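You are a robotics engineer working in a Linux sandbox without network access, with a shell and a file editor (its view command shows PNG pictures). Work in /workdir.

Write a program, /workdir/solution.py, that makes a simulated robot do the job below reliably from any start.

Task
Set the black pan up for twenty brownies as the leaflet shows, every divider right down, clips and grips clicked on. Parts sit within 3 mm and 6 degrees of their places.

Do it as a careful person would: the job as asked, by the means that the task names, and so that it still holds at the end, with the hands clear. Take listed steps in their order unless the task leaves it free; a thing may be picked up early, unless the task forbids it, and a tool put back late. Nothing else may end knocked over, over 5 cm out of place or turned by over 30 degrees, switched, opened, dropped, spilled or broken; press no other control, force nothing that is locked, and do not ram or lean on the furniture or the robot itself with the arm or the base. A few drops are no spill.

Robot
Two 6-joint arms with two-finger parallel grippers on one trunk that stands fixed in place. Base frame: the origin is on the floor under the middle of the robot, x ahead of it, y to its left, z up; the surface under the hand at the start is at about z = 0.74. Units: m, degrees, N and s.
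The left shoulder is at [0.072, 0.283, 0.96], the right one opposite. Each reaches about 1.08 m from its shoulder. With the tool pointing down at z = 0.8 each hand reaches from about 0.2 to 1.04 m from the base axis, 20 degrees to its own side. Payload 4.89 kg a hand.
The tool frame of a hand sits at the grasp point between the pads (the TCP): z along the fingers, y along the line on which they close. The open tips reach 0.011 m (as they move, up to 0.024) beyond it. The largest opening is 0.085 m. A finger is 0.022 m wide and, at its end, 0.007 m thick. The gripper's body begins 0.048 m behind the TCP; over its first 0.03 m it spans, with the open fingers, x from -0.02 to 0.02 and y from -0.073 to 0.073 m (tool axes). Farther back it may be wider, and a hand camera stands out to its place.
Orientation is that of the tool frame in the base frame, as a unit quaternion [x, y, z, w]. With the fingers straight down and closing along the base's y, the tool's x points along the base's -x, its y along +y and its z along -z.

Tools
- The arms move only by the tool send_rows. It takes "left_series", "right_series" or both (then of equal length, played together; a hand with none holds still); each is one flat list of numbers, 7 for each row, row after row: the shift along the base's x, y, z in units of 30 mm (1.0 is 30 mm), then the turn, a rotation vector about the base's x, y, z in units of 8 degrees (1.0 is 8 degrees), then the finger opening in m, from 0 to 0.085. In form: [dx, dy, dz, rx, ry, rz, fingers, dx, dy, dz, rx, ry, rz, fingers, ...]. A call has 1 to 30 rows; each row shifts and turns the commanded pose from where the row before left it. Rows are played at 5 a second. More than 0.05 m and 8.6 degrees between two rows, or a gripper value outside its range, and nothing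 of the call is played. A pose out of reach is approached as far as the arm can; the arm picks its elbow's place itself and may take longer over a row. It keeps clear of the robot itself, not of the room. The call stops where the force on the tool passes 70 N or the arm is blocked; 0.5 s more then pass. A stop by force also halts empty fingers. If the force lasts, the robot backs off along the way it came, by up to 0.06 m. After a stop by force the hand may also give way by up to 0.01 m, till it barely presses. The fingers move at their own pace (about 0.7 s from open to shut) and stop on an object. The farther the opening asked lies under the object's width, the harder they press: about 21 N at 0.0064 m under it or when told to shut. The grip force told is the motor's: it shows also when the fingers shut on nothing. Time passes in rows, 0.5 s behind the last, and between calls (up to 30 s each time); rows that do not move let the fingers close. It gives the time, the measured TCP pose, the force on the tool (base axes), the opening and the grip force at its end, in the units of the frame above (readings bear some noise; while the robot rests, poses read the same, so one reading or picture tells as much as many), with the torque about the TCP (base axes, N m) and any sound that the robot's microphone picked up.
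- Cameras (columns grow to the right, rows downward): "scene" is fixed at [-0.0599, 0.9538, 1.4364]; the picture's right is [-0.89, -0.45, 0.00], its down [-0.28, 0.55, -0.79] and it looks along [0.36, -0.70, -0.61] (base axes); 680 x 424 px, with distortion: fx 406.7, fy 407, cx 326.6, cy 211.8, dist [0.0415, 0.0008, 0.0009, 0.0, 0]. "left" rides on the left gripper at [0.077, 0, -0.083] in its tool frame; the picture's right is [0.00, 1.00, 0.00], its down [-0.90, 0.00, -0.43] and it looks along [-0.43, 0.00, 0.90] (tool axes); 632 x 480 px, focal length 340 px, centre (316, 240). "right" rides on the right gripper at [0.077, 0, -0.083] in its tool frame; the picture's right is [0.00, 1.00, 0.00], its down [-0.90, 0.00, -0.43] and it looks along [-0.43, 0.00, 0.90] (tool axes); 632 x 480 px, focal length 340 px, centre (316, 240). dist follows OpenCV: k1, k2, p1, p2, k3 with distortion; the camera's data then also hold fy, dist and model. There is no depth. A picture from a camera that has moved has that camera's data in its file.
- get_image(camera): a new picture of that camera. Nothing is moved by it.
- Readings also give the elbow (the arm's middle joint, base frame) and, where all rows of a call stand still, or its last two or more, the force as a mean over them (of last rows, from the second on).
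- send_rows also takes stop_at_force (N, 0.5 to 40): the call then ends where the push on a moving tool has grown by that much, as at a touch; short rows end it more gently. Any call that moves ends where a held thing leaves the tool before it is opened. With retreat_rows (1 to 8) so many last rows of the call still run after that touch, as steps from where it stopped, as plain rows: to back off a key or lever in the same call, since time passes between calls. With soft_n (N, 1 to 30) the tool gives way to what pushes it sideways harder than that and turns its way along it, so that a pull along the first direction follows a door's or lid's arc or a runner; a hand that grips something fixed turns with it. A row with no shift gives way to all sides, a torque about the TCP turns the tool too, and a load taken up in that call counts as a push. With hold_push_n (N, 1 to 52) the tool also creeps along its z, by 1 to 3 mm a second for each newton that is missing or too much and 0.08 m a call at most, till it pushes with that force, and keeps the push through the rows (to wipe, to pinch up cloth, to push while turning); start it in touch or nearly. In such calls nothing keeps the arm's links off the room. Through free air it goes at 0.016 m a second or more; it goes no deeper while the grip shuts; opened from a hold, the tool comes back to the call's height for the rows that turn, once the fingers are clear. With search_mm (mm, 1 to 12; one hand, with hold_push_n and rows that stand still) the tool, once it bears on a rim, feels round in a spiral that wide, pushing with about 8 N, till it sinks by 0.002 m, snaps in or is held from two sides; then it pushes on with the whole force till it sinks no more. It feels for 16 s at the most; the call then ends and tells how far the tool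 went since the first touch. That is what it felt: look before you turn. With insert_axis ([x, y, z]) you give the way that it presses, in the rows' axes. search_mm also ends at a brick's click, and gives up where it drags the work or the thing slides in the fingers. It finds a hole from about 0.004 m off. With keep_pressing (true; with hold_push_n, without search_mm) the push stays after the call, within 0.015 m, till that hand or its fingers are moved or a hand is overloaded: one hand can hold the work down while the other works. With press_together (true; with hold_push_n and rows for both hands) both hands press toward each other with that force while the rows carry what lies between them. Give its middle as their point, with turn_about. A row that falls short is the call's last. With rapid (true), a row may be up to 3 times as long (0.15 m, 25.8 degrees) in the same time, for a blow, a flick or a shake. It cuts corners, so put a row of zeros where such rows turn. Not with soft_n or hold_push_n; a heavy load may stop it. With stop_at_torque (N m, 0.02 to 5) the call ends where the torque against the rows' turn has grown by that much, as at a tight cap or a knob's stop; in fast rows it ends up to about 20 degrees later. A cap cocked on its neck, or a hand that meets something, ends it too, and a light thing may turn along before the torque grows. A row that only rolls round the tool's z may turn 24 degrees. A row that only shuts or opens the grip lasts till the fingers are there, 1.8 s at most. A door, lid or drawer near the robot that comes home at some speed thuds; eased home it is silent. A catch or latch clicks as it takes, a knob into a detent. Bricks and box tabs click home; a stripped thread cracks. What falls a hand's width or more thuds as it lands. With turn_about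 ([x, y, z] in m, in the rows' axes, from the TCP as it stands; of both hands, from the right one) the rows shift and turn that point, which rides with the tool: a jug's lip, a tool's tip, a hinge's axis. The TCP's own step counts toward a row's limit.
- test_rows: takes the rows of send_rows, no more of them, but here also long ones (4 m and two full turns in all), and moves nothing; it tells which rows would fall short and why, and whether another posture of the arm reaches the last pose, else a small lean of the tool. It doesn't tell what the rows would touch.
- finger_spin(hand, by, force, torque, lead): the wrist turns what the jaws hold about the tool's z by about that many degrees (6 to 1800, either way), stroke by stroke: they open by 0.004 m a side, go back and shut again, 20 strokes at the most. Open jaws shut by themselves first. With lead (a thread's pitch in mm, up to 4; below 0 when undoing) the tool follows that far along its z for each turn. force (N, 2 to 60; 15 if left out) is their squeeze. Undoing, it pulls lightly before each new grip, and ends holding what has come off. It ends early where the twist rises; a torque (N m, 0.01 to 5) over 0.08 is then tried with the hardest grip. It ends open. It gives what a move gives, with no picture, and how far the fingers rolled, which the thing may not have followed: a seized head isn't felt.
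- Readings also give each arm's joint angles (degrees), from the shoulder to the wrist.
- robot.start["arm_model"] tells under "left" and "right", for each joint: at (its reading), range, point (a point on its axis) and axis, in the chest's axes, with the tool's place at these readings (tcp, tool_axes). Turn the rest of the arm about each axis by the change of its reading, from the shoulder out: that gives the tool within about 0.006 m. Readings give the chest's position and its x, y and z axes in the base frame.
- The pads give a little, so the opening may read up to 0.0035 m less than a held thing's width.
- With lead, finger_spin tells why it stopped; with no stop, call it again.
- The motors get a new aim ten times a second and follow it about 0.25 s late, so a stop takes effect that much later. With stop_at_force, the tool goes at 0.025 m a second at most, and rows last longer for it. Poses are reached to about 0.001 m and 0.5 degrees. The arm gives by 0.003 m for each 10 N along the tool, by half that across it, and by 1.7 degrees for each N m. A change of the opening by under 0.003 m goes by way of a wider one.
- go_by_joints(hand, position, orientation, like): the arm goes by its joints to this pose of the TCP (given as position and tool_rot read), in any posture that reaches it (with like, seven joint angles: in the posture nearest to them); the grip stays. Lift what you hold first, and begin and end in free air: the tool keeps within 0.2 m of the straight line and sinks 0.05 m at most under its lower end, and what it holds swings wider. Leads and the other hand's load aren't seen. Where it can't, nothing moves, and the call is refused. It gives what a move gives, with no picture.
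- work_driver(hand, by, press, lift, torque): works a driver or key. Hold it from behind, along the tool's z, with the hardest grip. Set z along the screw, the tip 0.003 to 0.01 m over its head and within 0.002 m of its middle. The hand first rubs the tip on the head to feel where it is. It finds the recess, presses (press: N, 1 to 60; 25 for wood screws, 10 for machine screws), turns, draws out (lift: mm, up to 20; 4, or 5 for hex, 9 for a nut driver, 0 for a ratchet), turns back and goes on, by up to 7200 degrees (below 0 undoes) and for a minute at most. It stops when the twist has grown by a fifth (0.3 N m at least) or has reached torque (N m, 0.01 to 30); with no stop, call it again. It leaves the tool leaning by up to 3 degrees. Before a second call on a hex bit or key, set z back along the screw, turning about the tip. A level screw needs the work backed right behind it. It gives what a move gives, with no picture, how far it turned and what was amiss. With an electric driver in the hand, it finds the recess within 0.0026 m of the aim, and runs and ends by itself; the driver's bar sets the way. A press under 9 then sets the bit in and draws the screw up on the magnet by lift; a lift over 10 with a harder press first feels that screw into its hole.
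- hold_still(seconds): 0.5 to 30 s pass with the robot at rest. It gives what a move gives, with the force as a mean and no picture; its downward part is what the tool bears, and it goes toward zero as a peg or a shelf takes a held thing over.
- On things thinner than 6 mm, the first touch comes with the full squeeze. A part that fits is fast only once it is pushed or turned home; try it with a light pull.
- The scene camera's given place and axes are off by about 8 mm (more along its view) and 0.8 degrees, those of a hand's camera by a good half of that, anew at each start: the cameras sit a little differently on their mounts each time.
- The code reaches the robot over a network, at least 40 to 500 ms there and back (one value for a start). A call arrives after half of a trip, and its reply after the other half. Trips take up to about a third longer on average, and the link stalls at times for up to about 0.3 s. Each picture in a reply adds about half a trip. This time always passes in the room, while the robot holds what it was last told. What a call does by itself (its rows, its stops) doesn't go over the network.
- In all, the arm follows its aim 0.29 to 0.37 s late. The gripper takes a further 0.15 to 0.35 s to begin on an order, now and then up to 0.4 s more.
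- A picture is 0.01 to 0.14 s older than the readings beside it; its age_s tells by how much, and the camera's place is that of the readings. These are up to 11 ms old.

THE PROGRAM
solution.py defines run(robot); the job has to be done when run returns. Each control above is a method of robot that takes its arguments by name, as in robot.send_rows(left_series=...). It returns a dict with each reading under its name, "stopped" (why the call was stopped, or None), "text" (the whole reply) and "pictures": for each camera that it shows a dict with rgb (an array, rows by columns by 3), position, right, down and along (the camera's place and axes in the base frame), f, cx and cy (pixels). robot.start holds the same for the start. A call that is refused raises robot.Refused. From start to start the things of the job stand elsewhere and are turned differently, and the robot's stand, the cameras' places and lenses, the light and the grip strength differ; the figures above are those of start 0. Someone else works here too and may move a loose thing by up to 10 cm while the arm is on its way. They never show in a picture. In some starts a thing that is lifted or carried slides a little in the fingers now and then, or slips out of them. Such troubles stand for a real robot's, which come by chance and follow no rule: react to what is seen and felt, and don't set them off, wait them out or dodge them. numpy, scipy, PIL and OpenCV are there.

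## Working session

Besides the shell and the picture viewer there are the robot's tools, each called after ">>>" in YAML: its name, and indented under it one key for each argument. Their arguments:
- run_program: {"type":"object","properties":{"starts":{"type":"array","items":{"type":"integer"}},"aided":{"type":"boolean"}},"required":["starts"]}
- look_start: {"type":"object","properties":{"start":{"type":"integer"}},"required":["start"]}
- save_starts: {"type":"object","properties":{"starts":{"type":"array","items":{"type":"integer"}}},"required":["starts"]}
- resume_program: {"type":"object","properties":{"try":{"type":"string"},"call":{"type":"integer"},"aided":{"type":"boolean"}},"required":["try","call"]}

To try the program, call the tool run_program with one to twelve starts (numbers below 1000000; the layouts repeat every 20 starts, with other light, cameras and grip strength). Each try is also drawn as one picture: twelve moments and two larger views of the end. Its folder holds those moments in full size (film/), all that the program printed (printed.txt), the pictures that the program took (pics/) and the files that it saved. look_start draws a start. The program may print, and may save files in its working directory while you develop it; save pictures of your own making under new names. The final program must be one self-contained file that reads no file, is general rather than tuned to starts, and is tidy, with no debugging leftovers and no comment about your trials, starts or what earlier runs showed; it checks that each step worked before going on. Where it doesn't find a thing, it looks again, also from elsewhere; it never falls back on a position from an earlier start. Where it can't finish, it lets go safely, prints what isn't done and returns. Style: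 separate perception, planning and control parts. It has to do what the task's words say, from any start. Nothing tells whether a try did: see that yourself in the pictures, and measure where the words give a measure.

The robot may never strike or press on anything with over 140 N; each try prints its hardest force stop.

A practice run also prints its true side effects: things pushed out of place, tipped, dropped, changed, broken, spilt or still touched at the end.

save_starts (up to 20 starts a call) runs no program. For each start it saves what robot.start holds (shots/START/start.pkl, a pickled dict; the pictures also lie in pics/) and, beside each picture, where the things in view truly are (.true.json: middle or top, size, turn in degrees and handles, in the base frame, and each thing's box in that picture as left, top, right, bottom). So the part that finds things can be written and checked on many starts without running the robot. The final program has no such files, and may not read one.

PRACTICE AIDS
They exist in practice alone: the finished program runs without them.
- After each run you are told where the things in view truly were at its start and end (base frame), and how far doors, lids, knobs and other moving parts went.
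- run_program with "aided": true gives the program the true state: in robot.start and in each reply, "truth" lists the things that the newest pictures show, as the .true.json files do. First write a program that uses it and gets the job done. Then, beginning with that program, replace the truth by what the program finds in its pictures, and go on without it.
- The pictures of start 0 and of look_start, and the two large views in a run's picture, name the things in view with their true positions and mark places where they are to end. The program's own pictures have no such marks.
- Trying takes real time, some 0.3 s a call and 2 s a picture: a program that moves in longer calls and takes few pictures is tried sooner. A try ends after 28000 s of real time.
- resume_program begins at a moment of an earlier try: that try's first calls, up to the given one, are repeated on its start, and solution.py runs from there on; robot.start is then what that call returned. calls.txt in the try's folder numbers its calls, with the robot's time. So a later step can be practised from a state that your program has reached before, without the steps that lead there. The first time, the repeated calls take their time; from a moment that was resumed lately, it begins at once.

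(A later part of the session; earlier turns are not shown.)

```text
    hover t=327 rel [-0.4 -0.5 18.5] yaw 0.0 tilt 1 [0.807, 0.826] op 0.0222 31.3 F [0.0, 0.0, 7.1] T [-0.28, -0.11, 0.0]
STOPPED touch None [0.4538 0.2776 0.8355]
    down dz=20.5 dxy [-0.2  0.4] [0.0, 0.9, 1.0] [-0.05, -0.02, -0.01] None
== handle 3
    at t=347 rel [ 0.9 -0.  18.4] yaw 0.0 tilt 0 [0.74, 0.758] op 0.0403 0.2 F [0.4, 0.2, -0.6] T [-0.01, 0.01, 0.0]
    lifted t=350 rel [ 1.3  0.3 18.2] yaw 0.0 tilt 0 [0.85, 0.868] op 0.0217 32.4 F [0.1, 0.4, 0.0] T [0.0, 0.0, 0.01]
    hover t=356 rel [ 1.2  0.  18.3] yaw 0.0 tilt 1 [0.809, 0.828] op 0.0217 31.9 F [-1.4, 0.7, 11.6] T [0.4, -0.08, 0.03]
STOPPED touch None [ 0.4381 -0.0273  0.8372]
    down dz=22.2 dxy [ 0.1 -0.1] [0.1, -1.2, 2.0] [0.1, -0.01, -0.05] None
   truth square-cornered baking pan [0.446, 0.125, 0.768] [0.327, 0.195, 0.057] -93.0 0 [0.74, 0.797]
   truth lifting insert [0.442, 0.127, 0.811] [0.238, 0.186, 0.08] 87.0 16 [0.747, 0.874]
   truth long divider [0.396, 0.129, 0.8] [0.23, 0.002, 0.04] -96.0 18 [0.762, 0.838]
   truth long divider [0.456, 0.126, 0.797] [0.23, 0.002, 0.04] -89.0 17 [0.775, 0.819]
   truth long divider [0.499, 0.123, 0.81] [0.23, 0.002, 0.04] -89.0 14 [0.787, 0.833]
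   truth short divider [0.454, 0.104, 0.824] [0.184, 0.002, 0.04] 176.0 6 [0.803, 0.845]
   truth short divider [0.454, 0.151, 0.826] [0.184, 0.002, 0.04] 177.0 12 [0.79, 0.863]
   truth short divider [0.452, 0.196, 0.813] [0.184, 0.002, 0.04] 176.0 8 [0.784, 0.842]
   truth rim clip [0.558, 0.117, 0.748] [0.058, 0.02, 0.016] -95.0 180 [0.74, 0.756]
   truth handle grip [0.454, 0.277, 0.799] [0.022, 0.084, 0.018] -93.0 0 [0.79, 0.808]
   truth rim clip [0.35, 0.131, 0.8] [0.058, 0.02, 0.016] 87.0 0 [0.792, 0.808]
   truth handle grip [0.437, -0.027, 0.799] [0.022, 0.084, 0.018] -93.0 0 [0.79, 0.808]

start 6: the program ran to its end; ended at 419 s after 249 calls; force stops 0; side effects: none; picture: runs/012_start6/film.png
truly, at the start (base frame, m): square-cornered baking pan middle [0.551, 0.18, 0.768], turned -87.0 degrees; lifting insert middle [0.511, 0.532, 0.78], turned 73.0 degrees; long divider middle [0.589, -0.156, 0.768], turned -85.0 degrees; long divider middle [0.622, -0.153, 0.768], turned -85.0 degrees; long divider middle [0.654, -0.15, 0.768], turned -85.0 degrees; short divider middle [0.457, -0.168, 0.768], turned -85.0 degrees; short divider middle [0.49, -0.165, 0.768], turned -85.0 degrees; short divider middle [0.523, -0.162, 0.768], turned -85.0 degrees; short divider middle [0.556, -0.159, 0.768], turned -85.0 degrees; rim clip middle [0.359, 0.198, 0.748], turned -157.0 degrees; handle grip middle [0.343, 0.299, 0.749], turned -7.0 degrees; rim clip middle [0.396, 0.026, 0.748], turned 89.0 degrees; handle grip middle [0.32, -0.024, 0.749], turned 7.0 degrees; leaflet middle [0.792, 0.21, 0.873], turned -96.0 degrees; strip holder middle [0.556, -0.159, 0.751], turned -85.0 degrees
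truly, at the end (base frame, m): square-cornered baking pan middle [0.551, 0.18, 0.768], turned -87.0 degrees; lifting insert middle [0.551, 0.179, 0.787], turned 93.0 degrees; long divider middle [0.505, 0.177, 0.77], turned -87.0 degrees; long divider middle [0.551, 0.179, 0.77], turned -87.0 degrees; long divider middle [0.597, 0.181, 0.77], turned -87.0 degrees; short divider middle [0.555, 0.11, 0.77], turned -177.0 degrees; short divider middle [0.553, 0.156, 0.77], turned -177.0 degrees; short divider middle [0.55, 0.202, 0.77], turned -177.0 degrees; short divider middle [0.548, 0.248, 0.77], turned -177.0 degrees; rim clip middle [0.647, 0.185, 0.799], turned 93.0 degrees; handle grip middle [0.543, 0.332, 0.797], turned -87.0 degrees; rim clip middle [0.455, 0.175, 0.799], turned -87.0 degrees; handle grip middle [0.559, 0.028, 0.797], turned 93.0 degrees; strip holder middle [0.556, -0.159, 0.751], turned -85.0 degrees
 [-0.02, 0.0, 0.02]
    lifted t=335 rel [-0.8  0.4 19.2] yaw 0.0 tilt 0 [0.849, 0.865] op 0.0202 42.5 F [0.6, -0.4, -0.2] T [0.03, 0.03, -0.01]
    hover t=344 rel [-0.4 -0.1 19.4] yaw 0.0 tilt 0 [0.804, 0.821] op 0.0202 42.7 F [0.3, 0.1, 0.0] T [-0.01, 0.0, -0.01]
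STOPPED touch snap [0.455  0.1751 0.8185]
    down dz=0.5 dxy [0.1 0.1] [-0.5, 1.1, 1.1] [-0.16, 0.12, 0.01] snap
== handle 2
    at t=363 rel [-0.7  0.3 17.9] yaw 0.0 tilt 0 [0.74, 0.758] op 0.0405 0.1 F [-0.8, -0.6, -0.3] T [0.0, -0.03, 0.01]
    lifted t=367 rel [-0.7 -0.5 17.5] yaw 0.0 tilt 0 [0.852, 0.87] op 0.0222 42.7 F [0.2, 0.5, -0.2] T [-0.01, 0.02, 0.01]
    hover t=373 rel [-1.5  0.1 18.2] yaw 0.0 tilt 1 [0.805, 0.824] op 0.0222 42.9 F [-0.6, 0.1, -0.3] T [0.03, 0.0, 0.0]
STOPPED touch snap [0.5414 0.3321 0.8153]
    down dz=0.3 dxy [-1.6 -0.1] [-4.8, -1.8, 0.1] [-0.01, -0.32, -0.02] snap
== handle 3
    at t=394 rel [-0.5 -0.3 18.1] yaw 0.0 tilt 0 [0.74, 0.758] op 0.0404 0.1 F [-1.1, 0.6, 0.4] T [0.02, -0.04, 0.02]
    lifted t=398 rel [ 0.3 -0.1 17.6] yaw 0.0 tilt 0 [0.849, 0.867] op 0.022 43.1 F [0.0, -0.5, -0.9] T [-0.02, 0.01, -0.03]
    hover t=404 rel [-0.4 -0.2 18.1] yaw 0.0 tilt 0 [0.805, 0.824] op 0.022 42.6 F [-0.4, -0.5, -0.9] T [-0.03, 0.02, 0.01]
STOPPED touch snap [0.5589 0.0275 0.8152]
    down dz=0.2 dxy [-0.1 -0.3] [2.4, 0.8, -0.6] [-0.03, 0.09, 0.03] snap
   truth square-cornered baking pan [0.551, 0.18, 0.768] [0.327, 0.195, 0.057] -87.0 0 [0.74, 0.797]
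   truth lifting insert [0.551, 0.179, 0.787] [0.238, 0.186, 0.08] 93.0 0 [0.747, 0.827]
   truth long divider [0.505, 0.177, 0.77] [0.23, 0.002, 0.04] -87.0 0 [0.75, 0.79]
   truth long divider [0.551, 0.179, 0.77] [0.23, 0.002, 0.04] -87.0 0 [0.75, 0.79]
   truth long divider [0.597, 0.181, 0.77] [0.23, 0.002, 0.04] -87.0 0 [0.75, 0.79]
   truth short divider [0.555, 0.11, 0.77] [0.184, 0.002, 0.04] -177.0 0 [0.75, 0.79]
   truth short divider [0.553, 0.156, 0.77] [0.184, 0.002, 0.04] -177.0 0 [0.75, 0.79]
   truth short divider [0.55, 0.202, 0.77] [0.184, 0.002, 0.04] -177.0 0 [0.75, 0.79]
   truth short divider [0.548, 0.248, 0.77] [0.184, 0.002, 0.04] -177.0 0 [0.75, 0.79]
   truth rim clip [0.647, 0.185, 0.799] [0.058, 0.02, 0.016] 93.0 0 [0.791, 0.807]
   truth handle grip [0.543, 0.332, 0.797] [0.022, 0.084, 0.018] -87.0 0 [0.788, 0.806]
   truth rim clip [0.455, 0.175, 0.799] [0.058, 0.02, 0.016] -87.0 0 [0.791, 0.807]
   truth handle grip [0.559, 0.028, 0.797] [0.022, 0.084, 0.018] 93.0 0 [0.788, 0.806]

start 7: the program ran to its end; ended at 392 s after 249 calls; force stops 0; side effects: none; picture: runs/012_start7/film.png
truly, at the start (base frame, m): square-cornered baking pan middle [0.553, 0.136, 0.768], turned -94.0 degrees; lifting insert middle [0.543, 0.542, 0.78], turned 89.0 degrees; long divider middle [0.623, -0.188, 0.768], turned -84.0 degrees; long divider middle [0.656, -0.184, 0.768], turned -84.0 degrees; long divider middle [0.689, -0.18, 0.768], turned -84.0 degrees; short divider middle [0.492, -0.202, 0.768], turned -84.0 degrees; short divider middle [0.525, -0.199, 0.768], turned -84.0 degrees; short divider middle [0.558, -0.195, 0.768], turned -84.0 degrees; short divider middle [0.59, -0.191, 0.768], turned -84.0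 degrees; rim clip middle [0.348, 0.175, 0.748], turned -168.0 degrees; handle grip middle [0.388, 0.307, 0.749], turned -18.0 degrees; rim clip middle [0.345, 0.104, 0.748], turned -57.0 degrees; handle grip middle [0.337, 0.0, 0.749], turned 1.0 degrees; leaflet middle [0.79, 0.207, 0.873], turned -93.0 degrees; strip holder middle [0.59, -0.191, 0.751], turned -84.0 degrees
truly, at the end (base frame, m): square-cornered baking pan middle [0.556, 0.136, 0.768], turned -94.0 degrees; lifting insert middle [0.555, 0.135, 0.787], turned 86.0 degrees; long divider middle [0.51, 0.138, 0.789], turned -94.0 degrees; long divider middle [0.555, 0.135, 0.77], turned -94.0 degrees; long divider middle [0.601, 0.132, 0.77], turned -94.0 degrees; short divider middle [0.553, 0.068, 0.815], turned 177.0 degrees; short divider middle [0.555, 0.112, 0.787], turned 175.0 degrees; short divider middle [0.558, 0.158, 0.78], turned 176.0 degrees; short divider middle [0.56, 0.203, 0.774], turned 176.0 degrees; handle grip middle [0.566, 0.288, 0.797], turned -94.0 degrees; rim clip middle [0.362, 0.15, 0.75], turned -97.0 degrees; handle grip middle [0.545, -0.016, 0.797], turned 86.0 degrees; strip holder middle [0.589, -0.192, 0.751], turned -84.0 degrees
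ed baking pan [0.553, 0.136, 0.768] -94.0 -> [0.556, 0.136, 0.768] -94.0 t 321.8 hands [0.4218 0.6157 1.0508] [0.4554 0.1425 0.83  ]
    hover t=322 rel [ 0.4  0.3 18. ] yaw 0.0 tilt 0 [0.803, 0.82] op 0.0198 28.7 F [-11.8, -0.9, 4.6] T [0.04, 0.26, -0.13]
STOPPED touch None [0.4553 0.1431 0.8295]
    down dz=11.5 dxy [-1.7  0.4] [-0.7, 0.3, 1.2] [-0.01, 0.01, 0.02] None
== handle 2
    at t=337 rel [ 0.4  0.  18. ] yaw 0.0 tilt 0 [0.74, 0.758] op 0.0406 0.1 F [-0.1, 0.3, 0.0] T [0.03, 0.02, -0.03]
    lifted t=341 rel [ 0.8  0.2 17.5] yaw 0.0 tilt 0 [0.851, 0.869] op 0.0217 28.7 F [-0.6, 0.4, -0.1] T [-0.01, 0.0, -0.01]
    hover t=347 rel [ 0.2  0.6 18. ] yaw 0.0 tilt 0 [0.805, 0.823] op 0.0217 29.1 F [0.6, -0.1, -1.2] T [0.01, 0.01, 0.01]
STOPPED touch snap [0.5665 0.2879 0.8155]
    down dz=0.5 dxy [-0.1 -0.1] [0.9, 1.6, -1.9] [0.03, 0.08, 0.01] snap
== handle 3
    at t=367 rel [ 0.2  0.3 18. ] yaw 0.0 tilt 0 [0.74, 0.758] op 0.04 0.1 F [0.6, 0.3, -0.4] T [0.04, -0.01, 0.03]
    lifted t=371 rel [-0.7  0.6 18.6] yaw 0.0 tilt 0 [0.85, 0.868] op 0.0221 28.0 F [0.0, 0.1, 0.0] T [-0.02, -0.01, 0.03]
    hover t=377 rel [-0.1  0.2 18.2] yaw 0.0 tilt 0 [0.805, 0.823] op 0.0221 28.7 F [-0.6, -0.5, 0.1] T [0.0, 0.04, 0.01]
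STOPPED touch snap [ 0.5451 -0.0164  0.8156]
    down dz=0.6 dxy [-0.3 -0.4] [0.1, 0.1, -0.2] [-0.06, 0.07, -0.03] snap
   truth square-cornered baking pan [0.556, 0.136, 0.768] [0.327, 0.195, 0.057] -94.0 0 [0.74, 0.797]
   truth lifting insert [0.555, 0.135, 0.787] [0.238, 0.186, 0.08] 86.0 0 [0.747, 0.827]
   truth long divider [0.51, 0.138, 0.789] [0.23, 0.002, 0.04] -94.0 10 [0.75, 0.828]
   truth long divider [0.555, 0.135, 0.77] [0.23, 0.002, 0.04] -94.0 1 [0.75, 0.79]
   truth long divider [0.601, 0.132, 0.77] [0.23, 0.002, 0.04] -94.0 2 [0.75, 0.79]
   truth short divider [0.553, 0.068, 0.815] [0.184, 0.002, 0.04] 177.0 7 [0.785, 0.846]
   truth short divider [0.555, 0.112, 0.787] [0.184, 0.002, 0.04] 175.0 12 [0.758, 0.816]
   truth short divider [0.558, 0.158, 0.78] [0.184, 0.002, 0.04] 176.0 8 [0.751, 0.808]
   truth short divider [0.56, 0.203, 0.774] [0.184, 0.002, 0.04] 176.0 6 [0.751, 0.798]
   truth rim clip [0.67, 0.133, 0.748] [0.058, 0.02, 0.016] 92.0 180 [0.74, 0.756]
   truth handle grip [0.566, 0.288, 0.797] [0.022, 0.084, 0.018] -94.0 0 [0.788, 0.806]
   truth rim clip [0.362, 0.15, 0.75] [0.058, 0.02, 0.016] -97.0 90 [0.74, 0.76]
   truth handle grip [0.545, -0.016, 0.797] [0.022, 0.084, 0.018] 86.0 0 [0.788, 0.806]

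start 8: the program ran to its end; ended at 401 s after 245 calls; force stops 0; side effects: none; picture: runs/012_start8/film.png
truly, at the start (base frame, m): square-cornered baking pan middle [0.475, 0.224, 0.768], turned -81.0 degrees; lifting insert middle [0.429, 0.635, 0.78], turned -123.0 degrees; long divider middle [0.454, -0.115, 0.768], turned -79.0 degrees; long divider middle [0.487, -0.109, 0.768], turned -79.0 degrees; long divider middle [0.519, -0.102, 0.768], turned -79.0 degrees; short divider middle [0.325, -0.141, 0.768], turned -79.0 degrees; short divider middle [0.357, -0.135, 0.768], turned -79.0 degrees; short divider middle [0.39, -0.128, 0.768], turned -79.0 degrees; short divider middle [0.422, -0.122, 0.768], turned -79.0 degrees; rim clip middle [0.259, 0.251, 0.748], turned -120.0 degrees; handle grip middle [0.277, 0.401, 0.749], turned 65.0 degrees; rim clip middle [0.264, 0.13, 0.748], turned -61.0 degrees; handle grip middle [0.246, 0.047, 0.749], turned 87.0 degrees; strip holder middle [0.422, -0.122, 0.751], turned -79.0 degrees; leaflet middle [0.723, 0.181, 0.873], turned -89.0 degrees
truly, at the end (base frame, m): square-cornered baking pan middle [0.475, 0.224, 0.768], turned -81.0 degrees; lifting insert middle [0.432, 0.621, 0.78], turned -122.0 degrees; long divider middle [0.43, 0.217, 0.767], turned -82.0 degrees; long divider middle [0.475, 0.224, 0.767], turned -81.0 degrees; long divider middle [0.52, 0.231, 0.767], turned -81.0 degrees; short divider middle [0.485, 0.155, 0.767], turned -171.0 degrees; short divider middle [0.479, 0.201, 0.767], turned -171.0 degrees; short divider middle [0.472, 0.247, 0.767], turned -171.0 degrees; short divider middle [0.465, 0.293, 0.767], turned -171.0 degrees;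 rim clip middle [0.57, 0.239, 0.799], turned 100.0 degrees; handle grip middle [0.277, 0.401, 0.749], turned 65.0 degrees; rim clip middle [0.38, 0.209, 0.799], turned -81.0 degrees; handle grip middle [0.499, 0.073, 0.797], turned 99.0 degrees; strip holder middle [0.421, -0.122, 0.751], turned -79.0 degrees
.6] yaw 0.0 tilt 0 [0.805, 0.822] op 0.0201 31.7 F [-0.6, 0.3, -0.5] T [-0.01, 0.01, -0.01]
STOPPED touch snap [0.3804 0.2088 0.8182]
    down dz=0.2 dxy [ 0.4 -0.2] [1.4, -0.3, 1.3] [0.0, 0.03, 0.01] snap
== handle 2
SHORT right [0.277 0.401 0.877] [-25.0, 0, 0] [0.2917 0.3712 0.8782] 8.7 ['stops so far: 1']
SHORT right [0.277 0.401 0.807] None [0.2918 0.3719 0.8764] 0.2 ['stops so far: 1']
    at t=351 rel [ 25.4  15.1 121.8] yaw 8.8 tilt 0 [0.74, 0.758] op 0.0405 0.0 F [0.7, 0.2, 0.3] T [-0.01, -0.02, -0.03]
SHORT right [0.277 0.401 0.877] None [0.2899 0.374  0.9807] 0.1 ['stops so far: 1']
    lifted t=355 rel [ 23.6  14.5 232. ] yaw 8.8 tilt 0 [0.74, 0.758] op 0.0 22.9 F [-0.2, 0.0, 0.1] T [0.02, 0.0, 0.0]
    hover t=360 rel [168.9  53.4  81.6] yaw -34.0 tilt 0 [0.74, 0.758] op 0.0 23.0 F [-0.8, 0.4, 0.2] T [0.01, -0.01, 0.0]
LOST handle
== handle 3
    at t=372 rel [-0.  -0.4 17.4] yaw 0.0 tilt 0 [0.74, 0.758] op 0.0404 0.1 F [-0.9, -0.5, -0.9] T [0.03, 0.05, 0.02]
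    lifted t=376 rel [ 0.4 -0.5 17.9] yaw 0.0 tilt 0 [0.849, 0.867] op 0.0219 31.9 F [-0.2, 0.4, 0.3] T [-0.02, 0.0, 0.01]
    hover t=381 rel [ 0.  -0.3 17.9] yaw 0.0 tilt 0 [0.805, 0.824] op 0.0219 31.4 F [0.4, 0.0, -0.8] T [0.01, 0.01, -0.02]
STOPPED touch snap [0.4987 0.0732 0.8148]
    down dz=-0.2 dxy [-0.1 -0.3] [1.0, -0.6, -1.7] [-0.03, 0.05, -0.03] snap
   truth square-cornered baking pan [0.475, 0.224, 0.768] [0.327, 0.195, 0.057] -81.0 0 [0.74, 0.797]
   truth lifting insert [0.432, 0.621, 0.78] [0.238, 0.186, 0.08] -122.0 0 [0.74, 0.82]
   truth long divider [0.43, 0.217, 0.767] [0.23, 0.002, 0.04] -82.0 0 [0.747, 0.787]
   truth long divider [0.475, 0.224, 0.767] [0.23, 0.002, 0.04] -81.0 0 [0.747, 0.787]
   truth long divider [0.52, 0.231, 0.767] [0.23, 0.002, 0.04] -81.0 0 [0.747, 0.787]
   truth short divider [0.485, 0.155, 0.767] [0.184, 0.002, 0.04] -171.0 0 [0.747, 0.787]
   truth short divider [0.479, 0.201, 0.767] [0.184, 0.002, 0.04] -171.0 0 [0.747, 0.787]
   truth short divider [0.472, 0.247, 0.767] [0.184, 0.002, 0.04] -171.0 0 [0.747, 0.787]
   truth short divider [0.465, 0.293, 0.767] [0.184, 0.002, 0.04] -171.0 0 [0.747, 0.787]
   truth rim clip [0.57, 0.239, 0.799] [0.058, 0.02, 0.016] 100.0 0 [0.791, 0.807]
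   truth handle grip [0.277, 0.401, 0.749] [0.022, 0.084, 0.018] 65.0 0 [0.74, 0.758]
   truth rim clip [0.38, 0.209, 0.799] [0.058, 0.02, 0.016] -81.0 0 [0.791, 0.807]
   truth handle grip [0.499, 0.073, 0.797] [0.022, 0.084, 0.018] 99.0 0 [0.788, 0.806]

start 9: the program ran to its end; ended at 365 s after 244 calls; force stops 0; side effects: none; picture: runs/012_start9/film.png
truly, at the start (base frame, m): square-cornered baking pan middle [0.444, 0.137, 0.768], turned -97.0 degrees; lifting insert middle [0.462, 0.461, 0.78], turned 179.0 degrees; long divider middle [0.526, -0.206, 0.768], turned -84.0 degrees; long divider middle [0.559, -0.203, 0.768], turned -84.0 degrees; long divider middle [0.592, -0.199, 0.768], turned -84.0 degrees; short divider middle [0.395, -0.219, 0.768], turned -84.0 degrees; short divider middle [0.428, -0.216, 0.768], turned -84.0 degrees; short divider middle [0.461, -0.213, 0.768], turned -84.0 degrees; short divider middle [0.493, -0.209, 0.768], turned -84.0 degrees; rim clip middle [0.251, 0.21, 0.748], turned -50.0 degrees; handle grip middle [0.246, 0.302, 0.749], turned -71.0 degrees; rim clip middle [0.232, 0.128, 0.748], turned 178.0 degrees; handle grip middle [0.337, -0.1, 0.749], turned 1.0 degrees; leaflet middle [0.737, 0.163, 0.873], turned -86.0 degrees; strip holder middle [0.493, -0.209, 0.751], turned -84.0 degrees
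truly, at the end (base frame, m): square-cornered baking pan middle [0.444, 0.137, 0.768], turned -97.0 degrees; lifting insert middle [0.445, 0.138, 0.787], turned -97.0 degrees; long divider middle [0.4, 0.144, 0.77], turned -97.0 degrees; long divider middle [0.444, 0.138, 0.793], turned -97.0 degrees; long divider middle [0.491, 0.132, 0.77], turned -97.0 degrees; short divider middle [0.436, 0.071, 0.778], turned 173.0 degrees; short divider middle [0.452, -0.2, 0.763], turned -90.0 degrees; short divider middle [0.446, 0.161, 0.797], turned 173.0 degrees; short divider middle [0.451, 0.208, 0.828], turned 172.0 degrees; rim clip middle [0.251, 0.21, 0.748], turned -50.0 degrees; handle grip middle [0.246, 0.302, 0.749], turned -71.0 degrees; rim clip middle [0.347, 0.148, 0.807], turned 83.0 degrees; handle grip middle [0.424, -0.014, 0.797], turned 83.0 degrees; strip holder middle [0.493, -0.209, 0.751], turned -84.0 degrees
 0.01, 0.02]
    hover t=303 rel [ 0.5  0.2 19.2] yaw 0.0 tilt 1 [0.806, 0.822] op 0.0201 25.8 F [-1.9, -1.2, 5.1] T [0.07, -0.02, 0.03]
STOPPED touch None [0.3486 0.1484 0.8305]
    down dz=12.5 dxy [ 0.1 -0.3] [-0.6, -0.7, 2.4] [0.01, 0.01, -0.01] None
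== handle 2
SHORT right [0.246 0.302 0.877] [19.0, 0, 0] [0.3045 0.2159 0.8836] 65.9 []
SHORT right [0.246 0.302 0.807] None [0.3046 0.2158 0.8836] 0.1 []
    at t=315 rel [103.1  16.1 134.5] yaw -24.0 tilt 0 [0.74, 0.758] op 0.0399 0.1 F [0.2, -1.0, -0.6] T [-0.01, 0.02, 0.0]
SHORT right [0.246 0.302 0.877] None [0.3041 0.2146 0.9926] 0.0 []
    lifted t=318 rel [103.7  17.5 243.5] yaw -24.0 tilt 0 [0.74, 0.758] op 0.0 20.2 F [0.5, 0.1, -0.1] T [0.0, 0.03, -0.02]
    hover t=323 rel [216.7 -13.3  82.3] yaw 26.0 tilt 0 [0.74, 0.758] op 0.0 19.9 F [0.5, -0.3, -0.8] T [-0.01, -0.03, 0.02]
LOST handle
== handle 3
    at t=340 rel [ 0.8 -0.4 18.3] yaw 0.0 tilt 0 [0.74, 0.758] op 0.0399 0.2 F [0.3, 0.6, -0.7] T [0.01, 0.02, 0.0]
    lifted t=344 rel [ 0.9 -0.2 18.5] yaw 0.0 tilt 0 [0.848, 0.866] op 0.022 25.7 F [0.3, 0.3, 0.4] T [0.03, 0.05, -0.03]
    hover t=349 rel [ 0.7 -0.2 18.9] yaw 0.0 tilt 0 [0.804, 0.823] op 0.022 26.0 F [0.0, -1.0, -0.3] T [0.01, 0.01, 0.02]
STOPPED touch snap [ 0.4243 -0.0146  0.8162]
    down dz=1.2 dxy [-1.1 -0.3] [-0.7, -0.1, -0.2] [-0.12, 0.05, -0.01] snap
   truth square-cornered baking pan [0.444, 0.137, 0.768] [0.327, 0.195, 0.057] -97.0 0 [0.74, 0.797]
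   truth lifting insert [0.445, 0.138, 0.787] [0.238, 0.186, 0.08] -97.0 0 [0.747, 0.827]
   truth long divider [0.4, 0.144, 0.77] [0.23, 0.002, 0.04] -97.0 1 [0.75, 0.79]
   truth long divider [0.444, 0.138, 0.793] [0.23, 0.002, 0.04] -97.0 12 [0.749, 0.837]
   truth long divider [0.491, 0.132, 0.77] [0.23, 0.002, 0.04] -97.0 0 [0.75, 0.79]
   truth short divider [0.436, 0.071, 0.778] [0.184, 0.002, 0.04] 173.0 8 [0.758, 0.798]
   truth short divider [0.452, -0.2, 0.763] [0.184, 0.002, 0.04] -90.0 90 [0.762, 0.764]
   truth short divider [0.446, 0.161, 0.797] [0.184, 0.002, 0.04] 173.0 15 [0.767, 0.828]
   truth short divider [0.451, 0.208, 0.828] [0.184, 0.002, 0.04] 172.0 12 [0.805, 0.852]
   truth rim clip [0.251, 0.21, 0.748] [0.058, 0.02, 0.016] -50.0 0 [0.74, 0.756]
   truth handle grip [0.246, 0.302, 0.749] [0.022, 0.084, 0.018] -71.0 0 [0.74, 0.758]
   truth rim clip [0.347, 0.148, 0.807] [0.058, 0.02, 0.016] 83.0 23 [0.789, 0.825]
   truth handle grip [0.424, -0.014, 0.797] [0.022, 0.084, 0.018] 83.0 0 [0.788, 0.806]

start 10: the program ran to its end; ended at 477 s after 255 calls; force stops 0; side effects: none; picture: runs/012_start10/film.png
truly, at the start (base frame, m): square-cornered baking pan middle [0.497, 0.207, 0.768], turned -91.0 degrees; lifting insert middle [0.484, 0.579, 0.78], turned -170.0 degrees; long divider middle [0.615, -0.153, 0.768], turned -83.0 degrees; long divider middle [0.648, -0.149, 0.768], turned -83.0 degrees; long divider middle [0.681, -0.145, 0.768], turned -83.0 degrees; short divider middle [0.484, -0.168, 0.768], turned -83.0 degrees; short divider middle [0.517, -0.164, 0.768], turned -83.0 degrees; short divider middle [0.55, -0.16, 0.768], turned -83.0 degrees; short divider middle [0.582, -0.157,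 0.768], turned -83.0 degrees; rim clip middle [0.354, 0.266, 0.748], turned -110.0 degrees; handle grip middle [0.431, 0.423, 0.749], turned 96.0 degrees; rim clip middle [0.309, 0.162, 0.748], turned -17.0 degrees; handle grip middle [0.369, -0.059, 0.749], turned 143.0 degrees; leaflet middle [0.737, 0.237, 0.873], turned -87.0 degrees; strip holder middle [0.582, -0.157, 0.751], turned -83.0 degrees
truly, at the end (base frame, m): square-cornered baking pan middle [0.497, 0.207, 0.768], turned -91.0 degrees; lifting insert middle [0.498, 0.207, 0.787], turned -91.0 degrees; long divider middle [0.452, 0.208, 0.77], turned -91.0 degrees; long divider middle [0.498, 0.207, 0.77], turned -91.0 degrees; long divider middle [0.544, 0.206, 0.77], turned -91.0 degrees; short divider middle [0.496, 0.138, 0.77], turned 179.0 degrees; short divider middle [0.498, 0.184, 0.77], turned 179.0 degrees; short divider middle [0.498, 0.229, 0.77], turned 179.0 degrees; short divider middle [0.5, 0.276, 0.77], turned 179.0 degrees; rim clip middle [0.593, 0.204, 0.799], turned 89.0 degrees; handle grip middle [0.5, 0.359, 0.797], turned 89.0 degrees; rim clip middle [0.401, 0.209, 0.799], turned -91.0 degrees; handle grip middle [0.493, 0.054, 0.797], turned 89.0 degrees; strip holder middle [0.582, -0.157, 0.751], turned -83.0 degrees
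.0]
    hover t=399 rel [-0.8 -0.3 19.4] yaw 0.0 tilt 0 [0.805, 0.821] op 0.0199 44.2 F [0.8, 0.6, -0.2] T [0.01, 0.03, 0.01]
STOPPED touch snap [0.4005 0.2092 0.8185]
    down dz=0.5 dxy [-0.3  0.5] [1.1, -0.5, -2.2] [0.11, -0.04, 0.05] snap
== handle 2
SHORT right [0.431 0.423 0.877] [6.0, 0, 0] [0.429  0.4156 0.8786] 2.6 []
    at t=416 rel [-0.   0.1 18.7] yaw 2.6 tilt 0 [0.74, 0.758] op 0.0406 0.0 F [0.0, 0.5, -0.3] T [0.01, 0.01, -0.01]
SHORT right [0.431 0.423 0.877] None [0.4301 0.4208 0.8547] 0.4 []
    lifted t=420 rel [ 1.2  0.  18.7] yaw -0.3 tilt 0 [0.827, 0.845] op 0.0221 44.2 F [0.5, -0.9, 0.0] T [0.0, 0.02, 0.02]
    hover t=425 rel [ 0.3 -0.4 18.9] yaw 0.0 tilt 1 [0.804, 0.823] op 0.0221 43.6 F [-0.1, 0.0, -0.5] T [0.04, -0.03, 0.01]
STOPPED touch snap [0.5009 0.359  0.8163]
    down dz=1.3 dxy [ 1.2 -0.4] [-1.0, -3.2, -0.1] [0.14, -0.11, -0.03] snap
== handle 3
    at t=448 rel [ 0.3  0.1 18.2] yaw 0.0 tilt 0 [0.74, 0.758] op 0.0401 0.0 F [-0.3, 0.4, -0.6] T [-0.01, -0.01, 0.0]
    lifted t=453 rel [ 0.  -0.5 18.5] yaw 0.0 tilt 0 [0.85, 0.868] op 0.0219 43.5 F [0.5, -0.5, -0.7] T [0.01, 0.0, 0.01]
    hover t=459 rel [-0.9 -0.1 17.6] yaw 0.0 tilt 0 [0.804, 0.823] op 0.0219 44.2 F [-0.8, -0.5, -0.2] T [-0.02, -0.02, 0.01]
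STOPPED touch snap [0.493  0.054  0.8157]
    down dz=0.7 dxy [-1.3 -0.6] [-2.5, -0.8, 0.5] [0.15, 0.1, -0.01] snap
   truth square-cornered baking pan [0.497, 0.207, 0.768] [0.327, 0.195, 0.057] -91.0 0 [0.74, 0.797]
   truth lifting insert [0.498, 0.207, 0.787] [0.238, 0.186, 0.08] -91.0 0 [0.747, 0.827]
   truth long divider [0.452, 0.208, 0.77] [0.23, 0.002, 0.04] -91.0 0 [0.75, 0.79]
   truth long divider [0.498, 0.207, 0.77] [0.23, 0.002, 0.04] -91.0 0 [0.75, 0.79]
   truth long divider [0.544, 0.206, 0.77] [0.23, 0.002, 0.04] -91.0 0 [0.75, 0.79]
   truth short divider [0.496, 0.138, 0.77] [0.184, 0.002, 0.04] 179.0 0 [0.75, 0.79]
   truth short divider [0.498, 0.184, 0.77] [0.184, 0.002, 0.04] 179.0 0 [0.75, 0.79]
   truth short divider [0.498, 0.229, 0.77] [0.184, 0.002, 0.04] 179.0 0 [0.75, 0.79]
   truth short divider [0.5, 0.276, 0.77] [0.184, 0.002, 0.04] 179.0 2 [0.75, 0.79]
   truth rim clip [0.593, 0.204, 0.799] [0.058, 0.02, 0.016] 89.0 0 [0.791, 0.807]
   truth handle grip [0.5, 0.359, 0.797] [0.022, 0.084, 0.018] 89.0 0 [0.788, 0.806]
   truth rim clip [0.401, 0.209, 0.799] [0.058, 0.02, 0.016] -91.0 0 [0.791, 0.807]
   truth handle grip [0.493, 0.054, 0.797] [0.022, 0.084, 0.018] 89.0 0 [0.788, 0.806]

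start 11: the program ran to its end; ended at 379 s after 253 calls; force stops 0; side effects: none; picture: runs/012_start11/film.png
truly, at the start (base frame, m): square-cornered baking pan middle [0.508, 0.161, 0.768], turned -89.0 degrees; lifting insert middle [0.445, 0.518, 0.78], turned -84.0 degrees; long divider middle [0.552, -0.143, 0.768], turned -97.0 degrees; long divider middle [0.585, -0.147, 0.768], turned -97.0 degrees; long divider middle [0.618, -0.151, 0.768], turned -97.0 degrees; short divider middle [0.421, -0.127, 0.768], turned -97.0 degrees; short divider middle [0.454, -0.131, 0.768], turned -97.0 degrees; short divider middle [0.486, -0.135, 0.768], turned -97.0 degrees; short divider middle [0.519, -0.139, 0.768], turned -97.0 degrees; rim clip middle [0.339, 0.252, 0.748], turned 160.0 degrees; handle grip middle [0.313, 0.342, 0.749], turned 85.0 degrees; rim clip middle [0.333, 0.155, 0.748], turned 64.0 degrees; handle grip middle [0.347, -0.108, 0.749], turned 12.0 degrees; strip holder middle [0.519, -0.139, 0.751], turned -97.0 degrees; leaflet middle [0.773, 0.089, 0.873], turned -87.0 degrees
truly, at the end (base frame, m): square-cornered baking pan middle [0.508, 0.161, 0.768], turned -89.0 degrees; lifting insert middle [0.508, 0.162, 0.787], turned -89.0 degrees; long divider middle [0.462, 0.161, 0.77], turned -89.0 degrees; long divider middle [0.508, 0.162, 0.77], turned -89.0 degrees; long divider middle [0.554, 0.163, 0.77], turned -89.0 degrees; short divider middle [0.51, 0.093, 0.77], turned -179.0 degrees; short divider middle [0.509, 0.139, 0.77], turned -179.0 degrees; short divider middle [0.508, 0.185, 0.77], turned -179.0 degrees; short divider middle [0.506, 0.231, 0.77], turned -179.0 degrees; rim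 clip middle [0.604, 0.162, 0.799], turned 91.0 degrees; handle grip middle [0.313, 0.342, 0.749], turned 85.0 degrees; rim clip middle [0.412, 0.159, 0.799], turned -89.0 degrees; handle grip middle [0.51, 0.008, 0.797], turned 91.0 degrees; strip holder middle [0.519, -0.139, 0.751], turned -97.0 degrees
ap [0.4121 0.1599 0.818 ]
    down dz=-0.0 dxy [0.3 0.6] [0.7, 1.4, -0.5] [0.01, 0.08, 0.04] snap
== handle 2
SHORT right [0.313 0.342 0.877] [-5.0, 0, 0] [0.3352 0.3001 0.879 ] 19.4 []
SHORT right [0.313 0.342 0.807] None [0.3354 0.3    0.8784] 0.2 []
    at t=322 rel [ 36.6  28.8 128.4] yaw 19.5 tilt 0 [0.74, 0.758] op 0.0399 0.2 F [0.1, 0.6, 0.5] T [0.0, 0.02, 0.0]
SHORT right [0.313 0.342 0.877] None [0.3352 0.3014 0.9886] 0.2 []
    lifted t=325 rel [ 36.5  27.4 239.7] yaw 19.5 tilt 0 [0.74, 0.758] op 0.0 31.4 F [0.4, 0.1, 0.2] T [0.01, 0.02, 0.03]
    hover t=330 rel [192.2  31.   82.8] yaw -6.0 tilt 0 [0.74, 0.758] op 0.0 30.4 F [0.1, 0.3, 0.2] T [-0.03, -0.02, 0.0]
LOST handle
== handle 3
    at t=347 rel [84.5 38.2 18. ] yaw -1.0 tilt 0 [0.74, 0.758] op 0.0398 0.0 F [-0.3, -0.2, -0.2] T [0.0, 0.01, 0.01]
MOVED handle [ 0.347 -0.108  0.74 ] [0.367, -0.017, 0.749] 11.0
    at t=355 rel [-0.6 -0.3 18. ] yaw 0.0 tilt 0 [0.74, 0.758] op 0.0404 0.1 F [0.4, -0.3, 0.5] T [0.0, -0.01, 0.01]
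    lifted t=358 rel [-1.  -0.7 17.6] yaw 0.0 tilt 0 [0.85, 0.868] op 0.0219 40.7 F [0.8, -0.9, -0.5] T [0.01, 0.04, -0.01]
    hover t=364 rel [-0.6  0.3 17.6] yaw 0.0 tilt 0 [0.805, 0.823] op 0.0219 41.1 F [-0.7, 0.1, 0.5] T [-0.02, 0.03, -0.01]
STOPPED touch snap [0.5091 0.0081 0.8152]
    down dz=0.2 dxy [-1.6 -0.5] [-2.9, -0.2, -0.4] [0.04, 0.0, 0.04] snap
   truth square-cornered baking pan [0.508, 0.161, 0.768] [0.327, 0.195, 0.057] -89.0 0 [0.74, 0.797]
   truth lifting insert [0.508, 0.162, 0.787] [0.238, 0.186, 0.08] -89.0 0 [0.747, 0.827]
   truth long divider [0.462, 0.161, 0.77] [0.23, 0.002, 0.04] -89.0 0 [0.75, 0.79]
   truth long divider [0.508, 0.162, 0.77] [0.23, 0.002, 0.04] -89.0 0 [0.75, 0.79]
   truth long divider [0.554, 0.163, 0.77] [0.23, 0.002, 0.04] -89.0 0 [0.75, 0.79]
   truth short divider [0.51, 0.093, 0.77] [0.184, 0.002, 0.04] -179.0 0 [0.75, 0.79]
   truth short divider [0.509, 0.139, 0.77] [0.184, 0.002, 0.04] -179.0 0 [0.75, 0.79]
   truth short divider [0.508, 0.185, 0.77] [0.184, 0.002, 0.04] -179.0 0 [0.75, 0.79]
   truth short divider [0.506, 0.231, 0.77] [0.184, 0.002, 0.04] -179.0 0 [0.75, 0.79]
   truth rim clip [0.604, 0.162, 0.799] [0.058, 0.02, 0.016] 91.0 0 [0.791, 0.807]
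   truth handle grip [0.313, 0.342, 0.749] [0.022, 0.084, 0.018] 85.0 0 [0.74, 0.758]
   truth rim clip [0.412, 0.159, 0.799] [0.058, 0.02, 0.016] -89.0 0 [0.791, 0.807]
   truth handle grip [0.51, 0.008, 0.797] [0.022, 0.084, 0.018] 91.0 0 [0.788, 0.806]

start 12: the program ran to its end; ended at 374 s after 246 calls; force stops 0; side effects: none; picture: runs/012_start12/film.png
truly, at the start (base frame, m): square-cornered baking pan middle [0.561, 0.126, 0.768], turned -88.0 degrees; lifting insert middle [0.63, 0.59, 0.78], turned 130.0 degrees; long divider middle [0.607, -0.202, 0.768], turned -80.0 degrees; long divider middle [0.639, -0.196, 0.768], turned -80.0 degrees; long divider middle [0.672, -0.19, 0.768], turned -80.0 degrees; short divider middle [0.477, -0.225, 0.768], turned -80.0 degrees; short divider middle [0.509, -0.219, 0.768], turned -80.0 degrees; short divider middle [0.542, -0.213, 0.768], turned -80.0 degrees; short divider middle [0.574, -0.207, 0.768], turned -80.0 degrees; rim clip middle [0.406, 0.196, 0.748], turned -89.0 degrees; handle grip middle [0.387, 0.349, 0.749], turned -124.0 degrees; rim clip middle [0.376, 0.038, 0.748], turned 6.0 degrees; handle grip middle [0.361, -0.089, 0.749], turned 171.0 degrees; strip holder middle [0.574, -0.207, 0.751], turned -80.0 degrees; leaflet middle [0.81, 0.185, 0.873], turned -94.0 degrees
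truly, at the end (base frame, m): square-cornered baking pan middle [0.561, 0.126, 0.768], turned -88.0 degrees; lifting insert middle [0.627, 0.59, 0.78], turned 130.0 degrees; long divider middle [0.505, 0.123, 0.748], turned -92.0 degrees; long divider middle [0.55, 0.125, 0.748], turned -92.0 degrees; long divider middle [0.672, -0.192, 0.768], turned -80.0 degrees; short divider middle [0.563, 0.056, 0.769], turned -178.0 degrees; short divider middle [0.562, 0.103, 0.769], turned -178.0 degrees; short divider middle [0.559, 0.149, 0.769], turned -178.0 degrees; short divider middle [0.557, 0.195, 0.769], turned -178.0 degrees; rim clip middle [0.657, 0.129, 0.8], turned -88.0 degrees; handle grip middle [0.556, 0.278, 0.797], turned -88.0 degrees; rim clip middle [0.465, 0.123, 0.8], turned -88.0 degrees; handle grip middle [0.566, -0.026, 0.797], turned 92.0 degrees; strip holder middle [0.574, -0.207, 0.751], turned -80.0 degrees
02]
    lifted t=305 rel [ 0.1  0.3 19.4] yaw 0.0 tilt 0 [0.85, 0.866] op 0.0201 30.6 F [0.1, -1.0, -0.4] T [0.0, 0.02, 0.01]
    hover t=310 rel [-0.5 -0.  18.7] yaw 1.0 tilt 0 [0.804, 0.821] op 0.0201 31.2 F [0.0, 0.6, -0.1] T [-0.01, 0.02, 0.01]
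STOPPED touch None [0.465  0.1225 0.8228]
    down dz=4.8 dxy [ 0.1 -0.1] [-1.6, 0.0, -0.5] [-0.02, -0.02, 0.0] None
== handle 2
    at t=323 rel [ 1.1  0.6 17.7] yaw 0.0 tilt 0 [0.74, 0.758] op 0.0398 0.1 F [-0.1, -0.3, 0.2] T [-0.02, 0.01, 0.01]
    lifted t=327 rel [ 0.1 -0.2 17.9] yaw 0.0 tilt 0 [0.851, 0.869] op 0.0217 30.3 F [-0.4, 0.1, -0.3] T [0.0, -0.01, 0.03]
    hover t=332 rel [ 0.7 -0.4 17.8] yaw 0.0 tilt 0 [0.806, 0.824] op 0.0217 31.2 F [0.3, 0.1, 0.2] T [-0.01, 0.0, 0.0]
STOPPED touch snap [0.5567 0.2785 0.8152]
    down dz=0.2 dxy [1.  0.2] [1.5, 0.3, -0.5] [0.01, -0.06, 0.0] snap
== handle 3
    at t=352 rel [-0.4 -0.5 18.1] yaw 0.0 tilt 0 [0.74, 0.758] op 0.0396 0.1 F [-0.5, -0.4, 0.0] T [0.0, 0.01, 0.01]
    lifted t=355 rel [-1.1  0.3 18.4] yaw 0.0 tilt 0 [0.849, 0.867] op 0.022 31.1 F [0.3, 0.0, -0.7] T [-0.01, 0.01, -0.01]
    hover t=360 rel [-1.  -0.2 17.8] yaw 0.0 tilt 0 [0.804, 0.823] op 0.022 30.7 F [-1.1, -0.4, -0.3] T [0.03, 0.0, 0.02]
STOPPED touch snap [ 0.5648 -0.0267  0.8154]
    down dz=0.4 dxy [-1.5 -0.4] [-2.1, 1.8, -1.0] [-0.02, 0.04, 0.02] snap
   truth square-cornered baking pan [0.561, 0.126, 0.768] [0.327, 0.195, 0.057] -88.0 0 [0.74, 0.797]
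   truth lifting insert [0.627, 0.59, 0.78] [0.238, 0.186, 0.08] 130.0 0 [0.74, 0.82]
   truth long divider [0.505, 0.123, 0.748] [0.23, 0.002, 0.04] -92.0 90 [0.747, 0.749]
   truth long divider [0.55, 0.125, 0.748] [0.23, 0.002, 0.04] -92.0 90 [0.747, 0.749]
   truth long divider [0.672, -0.192, 0.768] [0.23, 0.002, 0.04] -80.0 0 [0.748, 0.788]
   truth short divider [0.563, 0.056, 0.769] [0.184, 0.002, 0.04] -178.0 0 [0.749, 0.789]
   truth short divider [0.562, 0.103, 0.769] [0.184, 0.002, 0.04] -178.0 0 [0.749, 0.789]
   truth short divider [0.559, 0.149, 0.769] [0.184, 0.002, 0.04] -178.0 0 [0.749, 0.789]
   truth short divider [0.557, 0.195, 0.769] [0.184, 0.002, 0.04] -178.0 0 [0.749, 0.789]
   truth rim clip [0.657, 0.129, 0.8] [0.058, 0.02, 0.016] -88.0 0 [0.792, 0.808]
   truth handle grip [0.556, 0.278, 0.797] [0.022, 0.084, 0.018] -88.0 0 [0.788, 0.806]
   truth rim clip [0.465, 0.123, 0.8] [0.058, 0.02, 0.016] -88.0 0 [0.792, 0.808]
   truth handle grip [0.566, -0.026, 0.797] [0.022, 0.084, 0.018] 92.0 0 [0.788, 0.806]

start 13: the program ran to its end; ended at 358 s after 247 calls; force stops 0; side effects: none; picture: runs/012_start13/film.png
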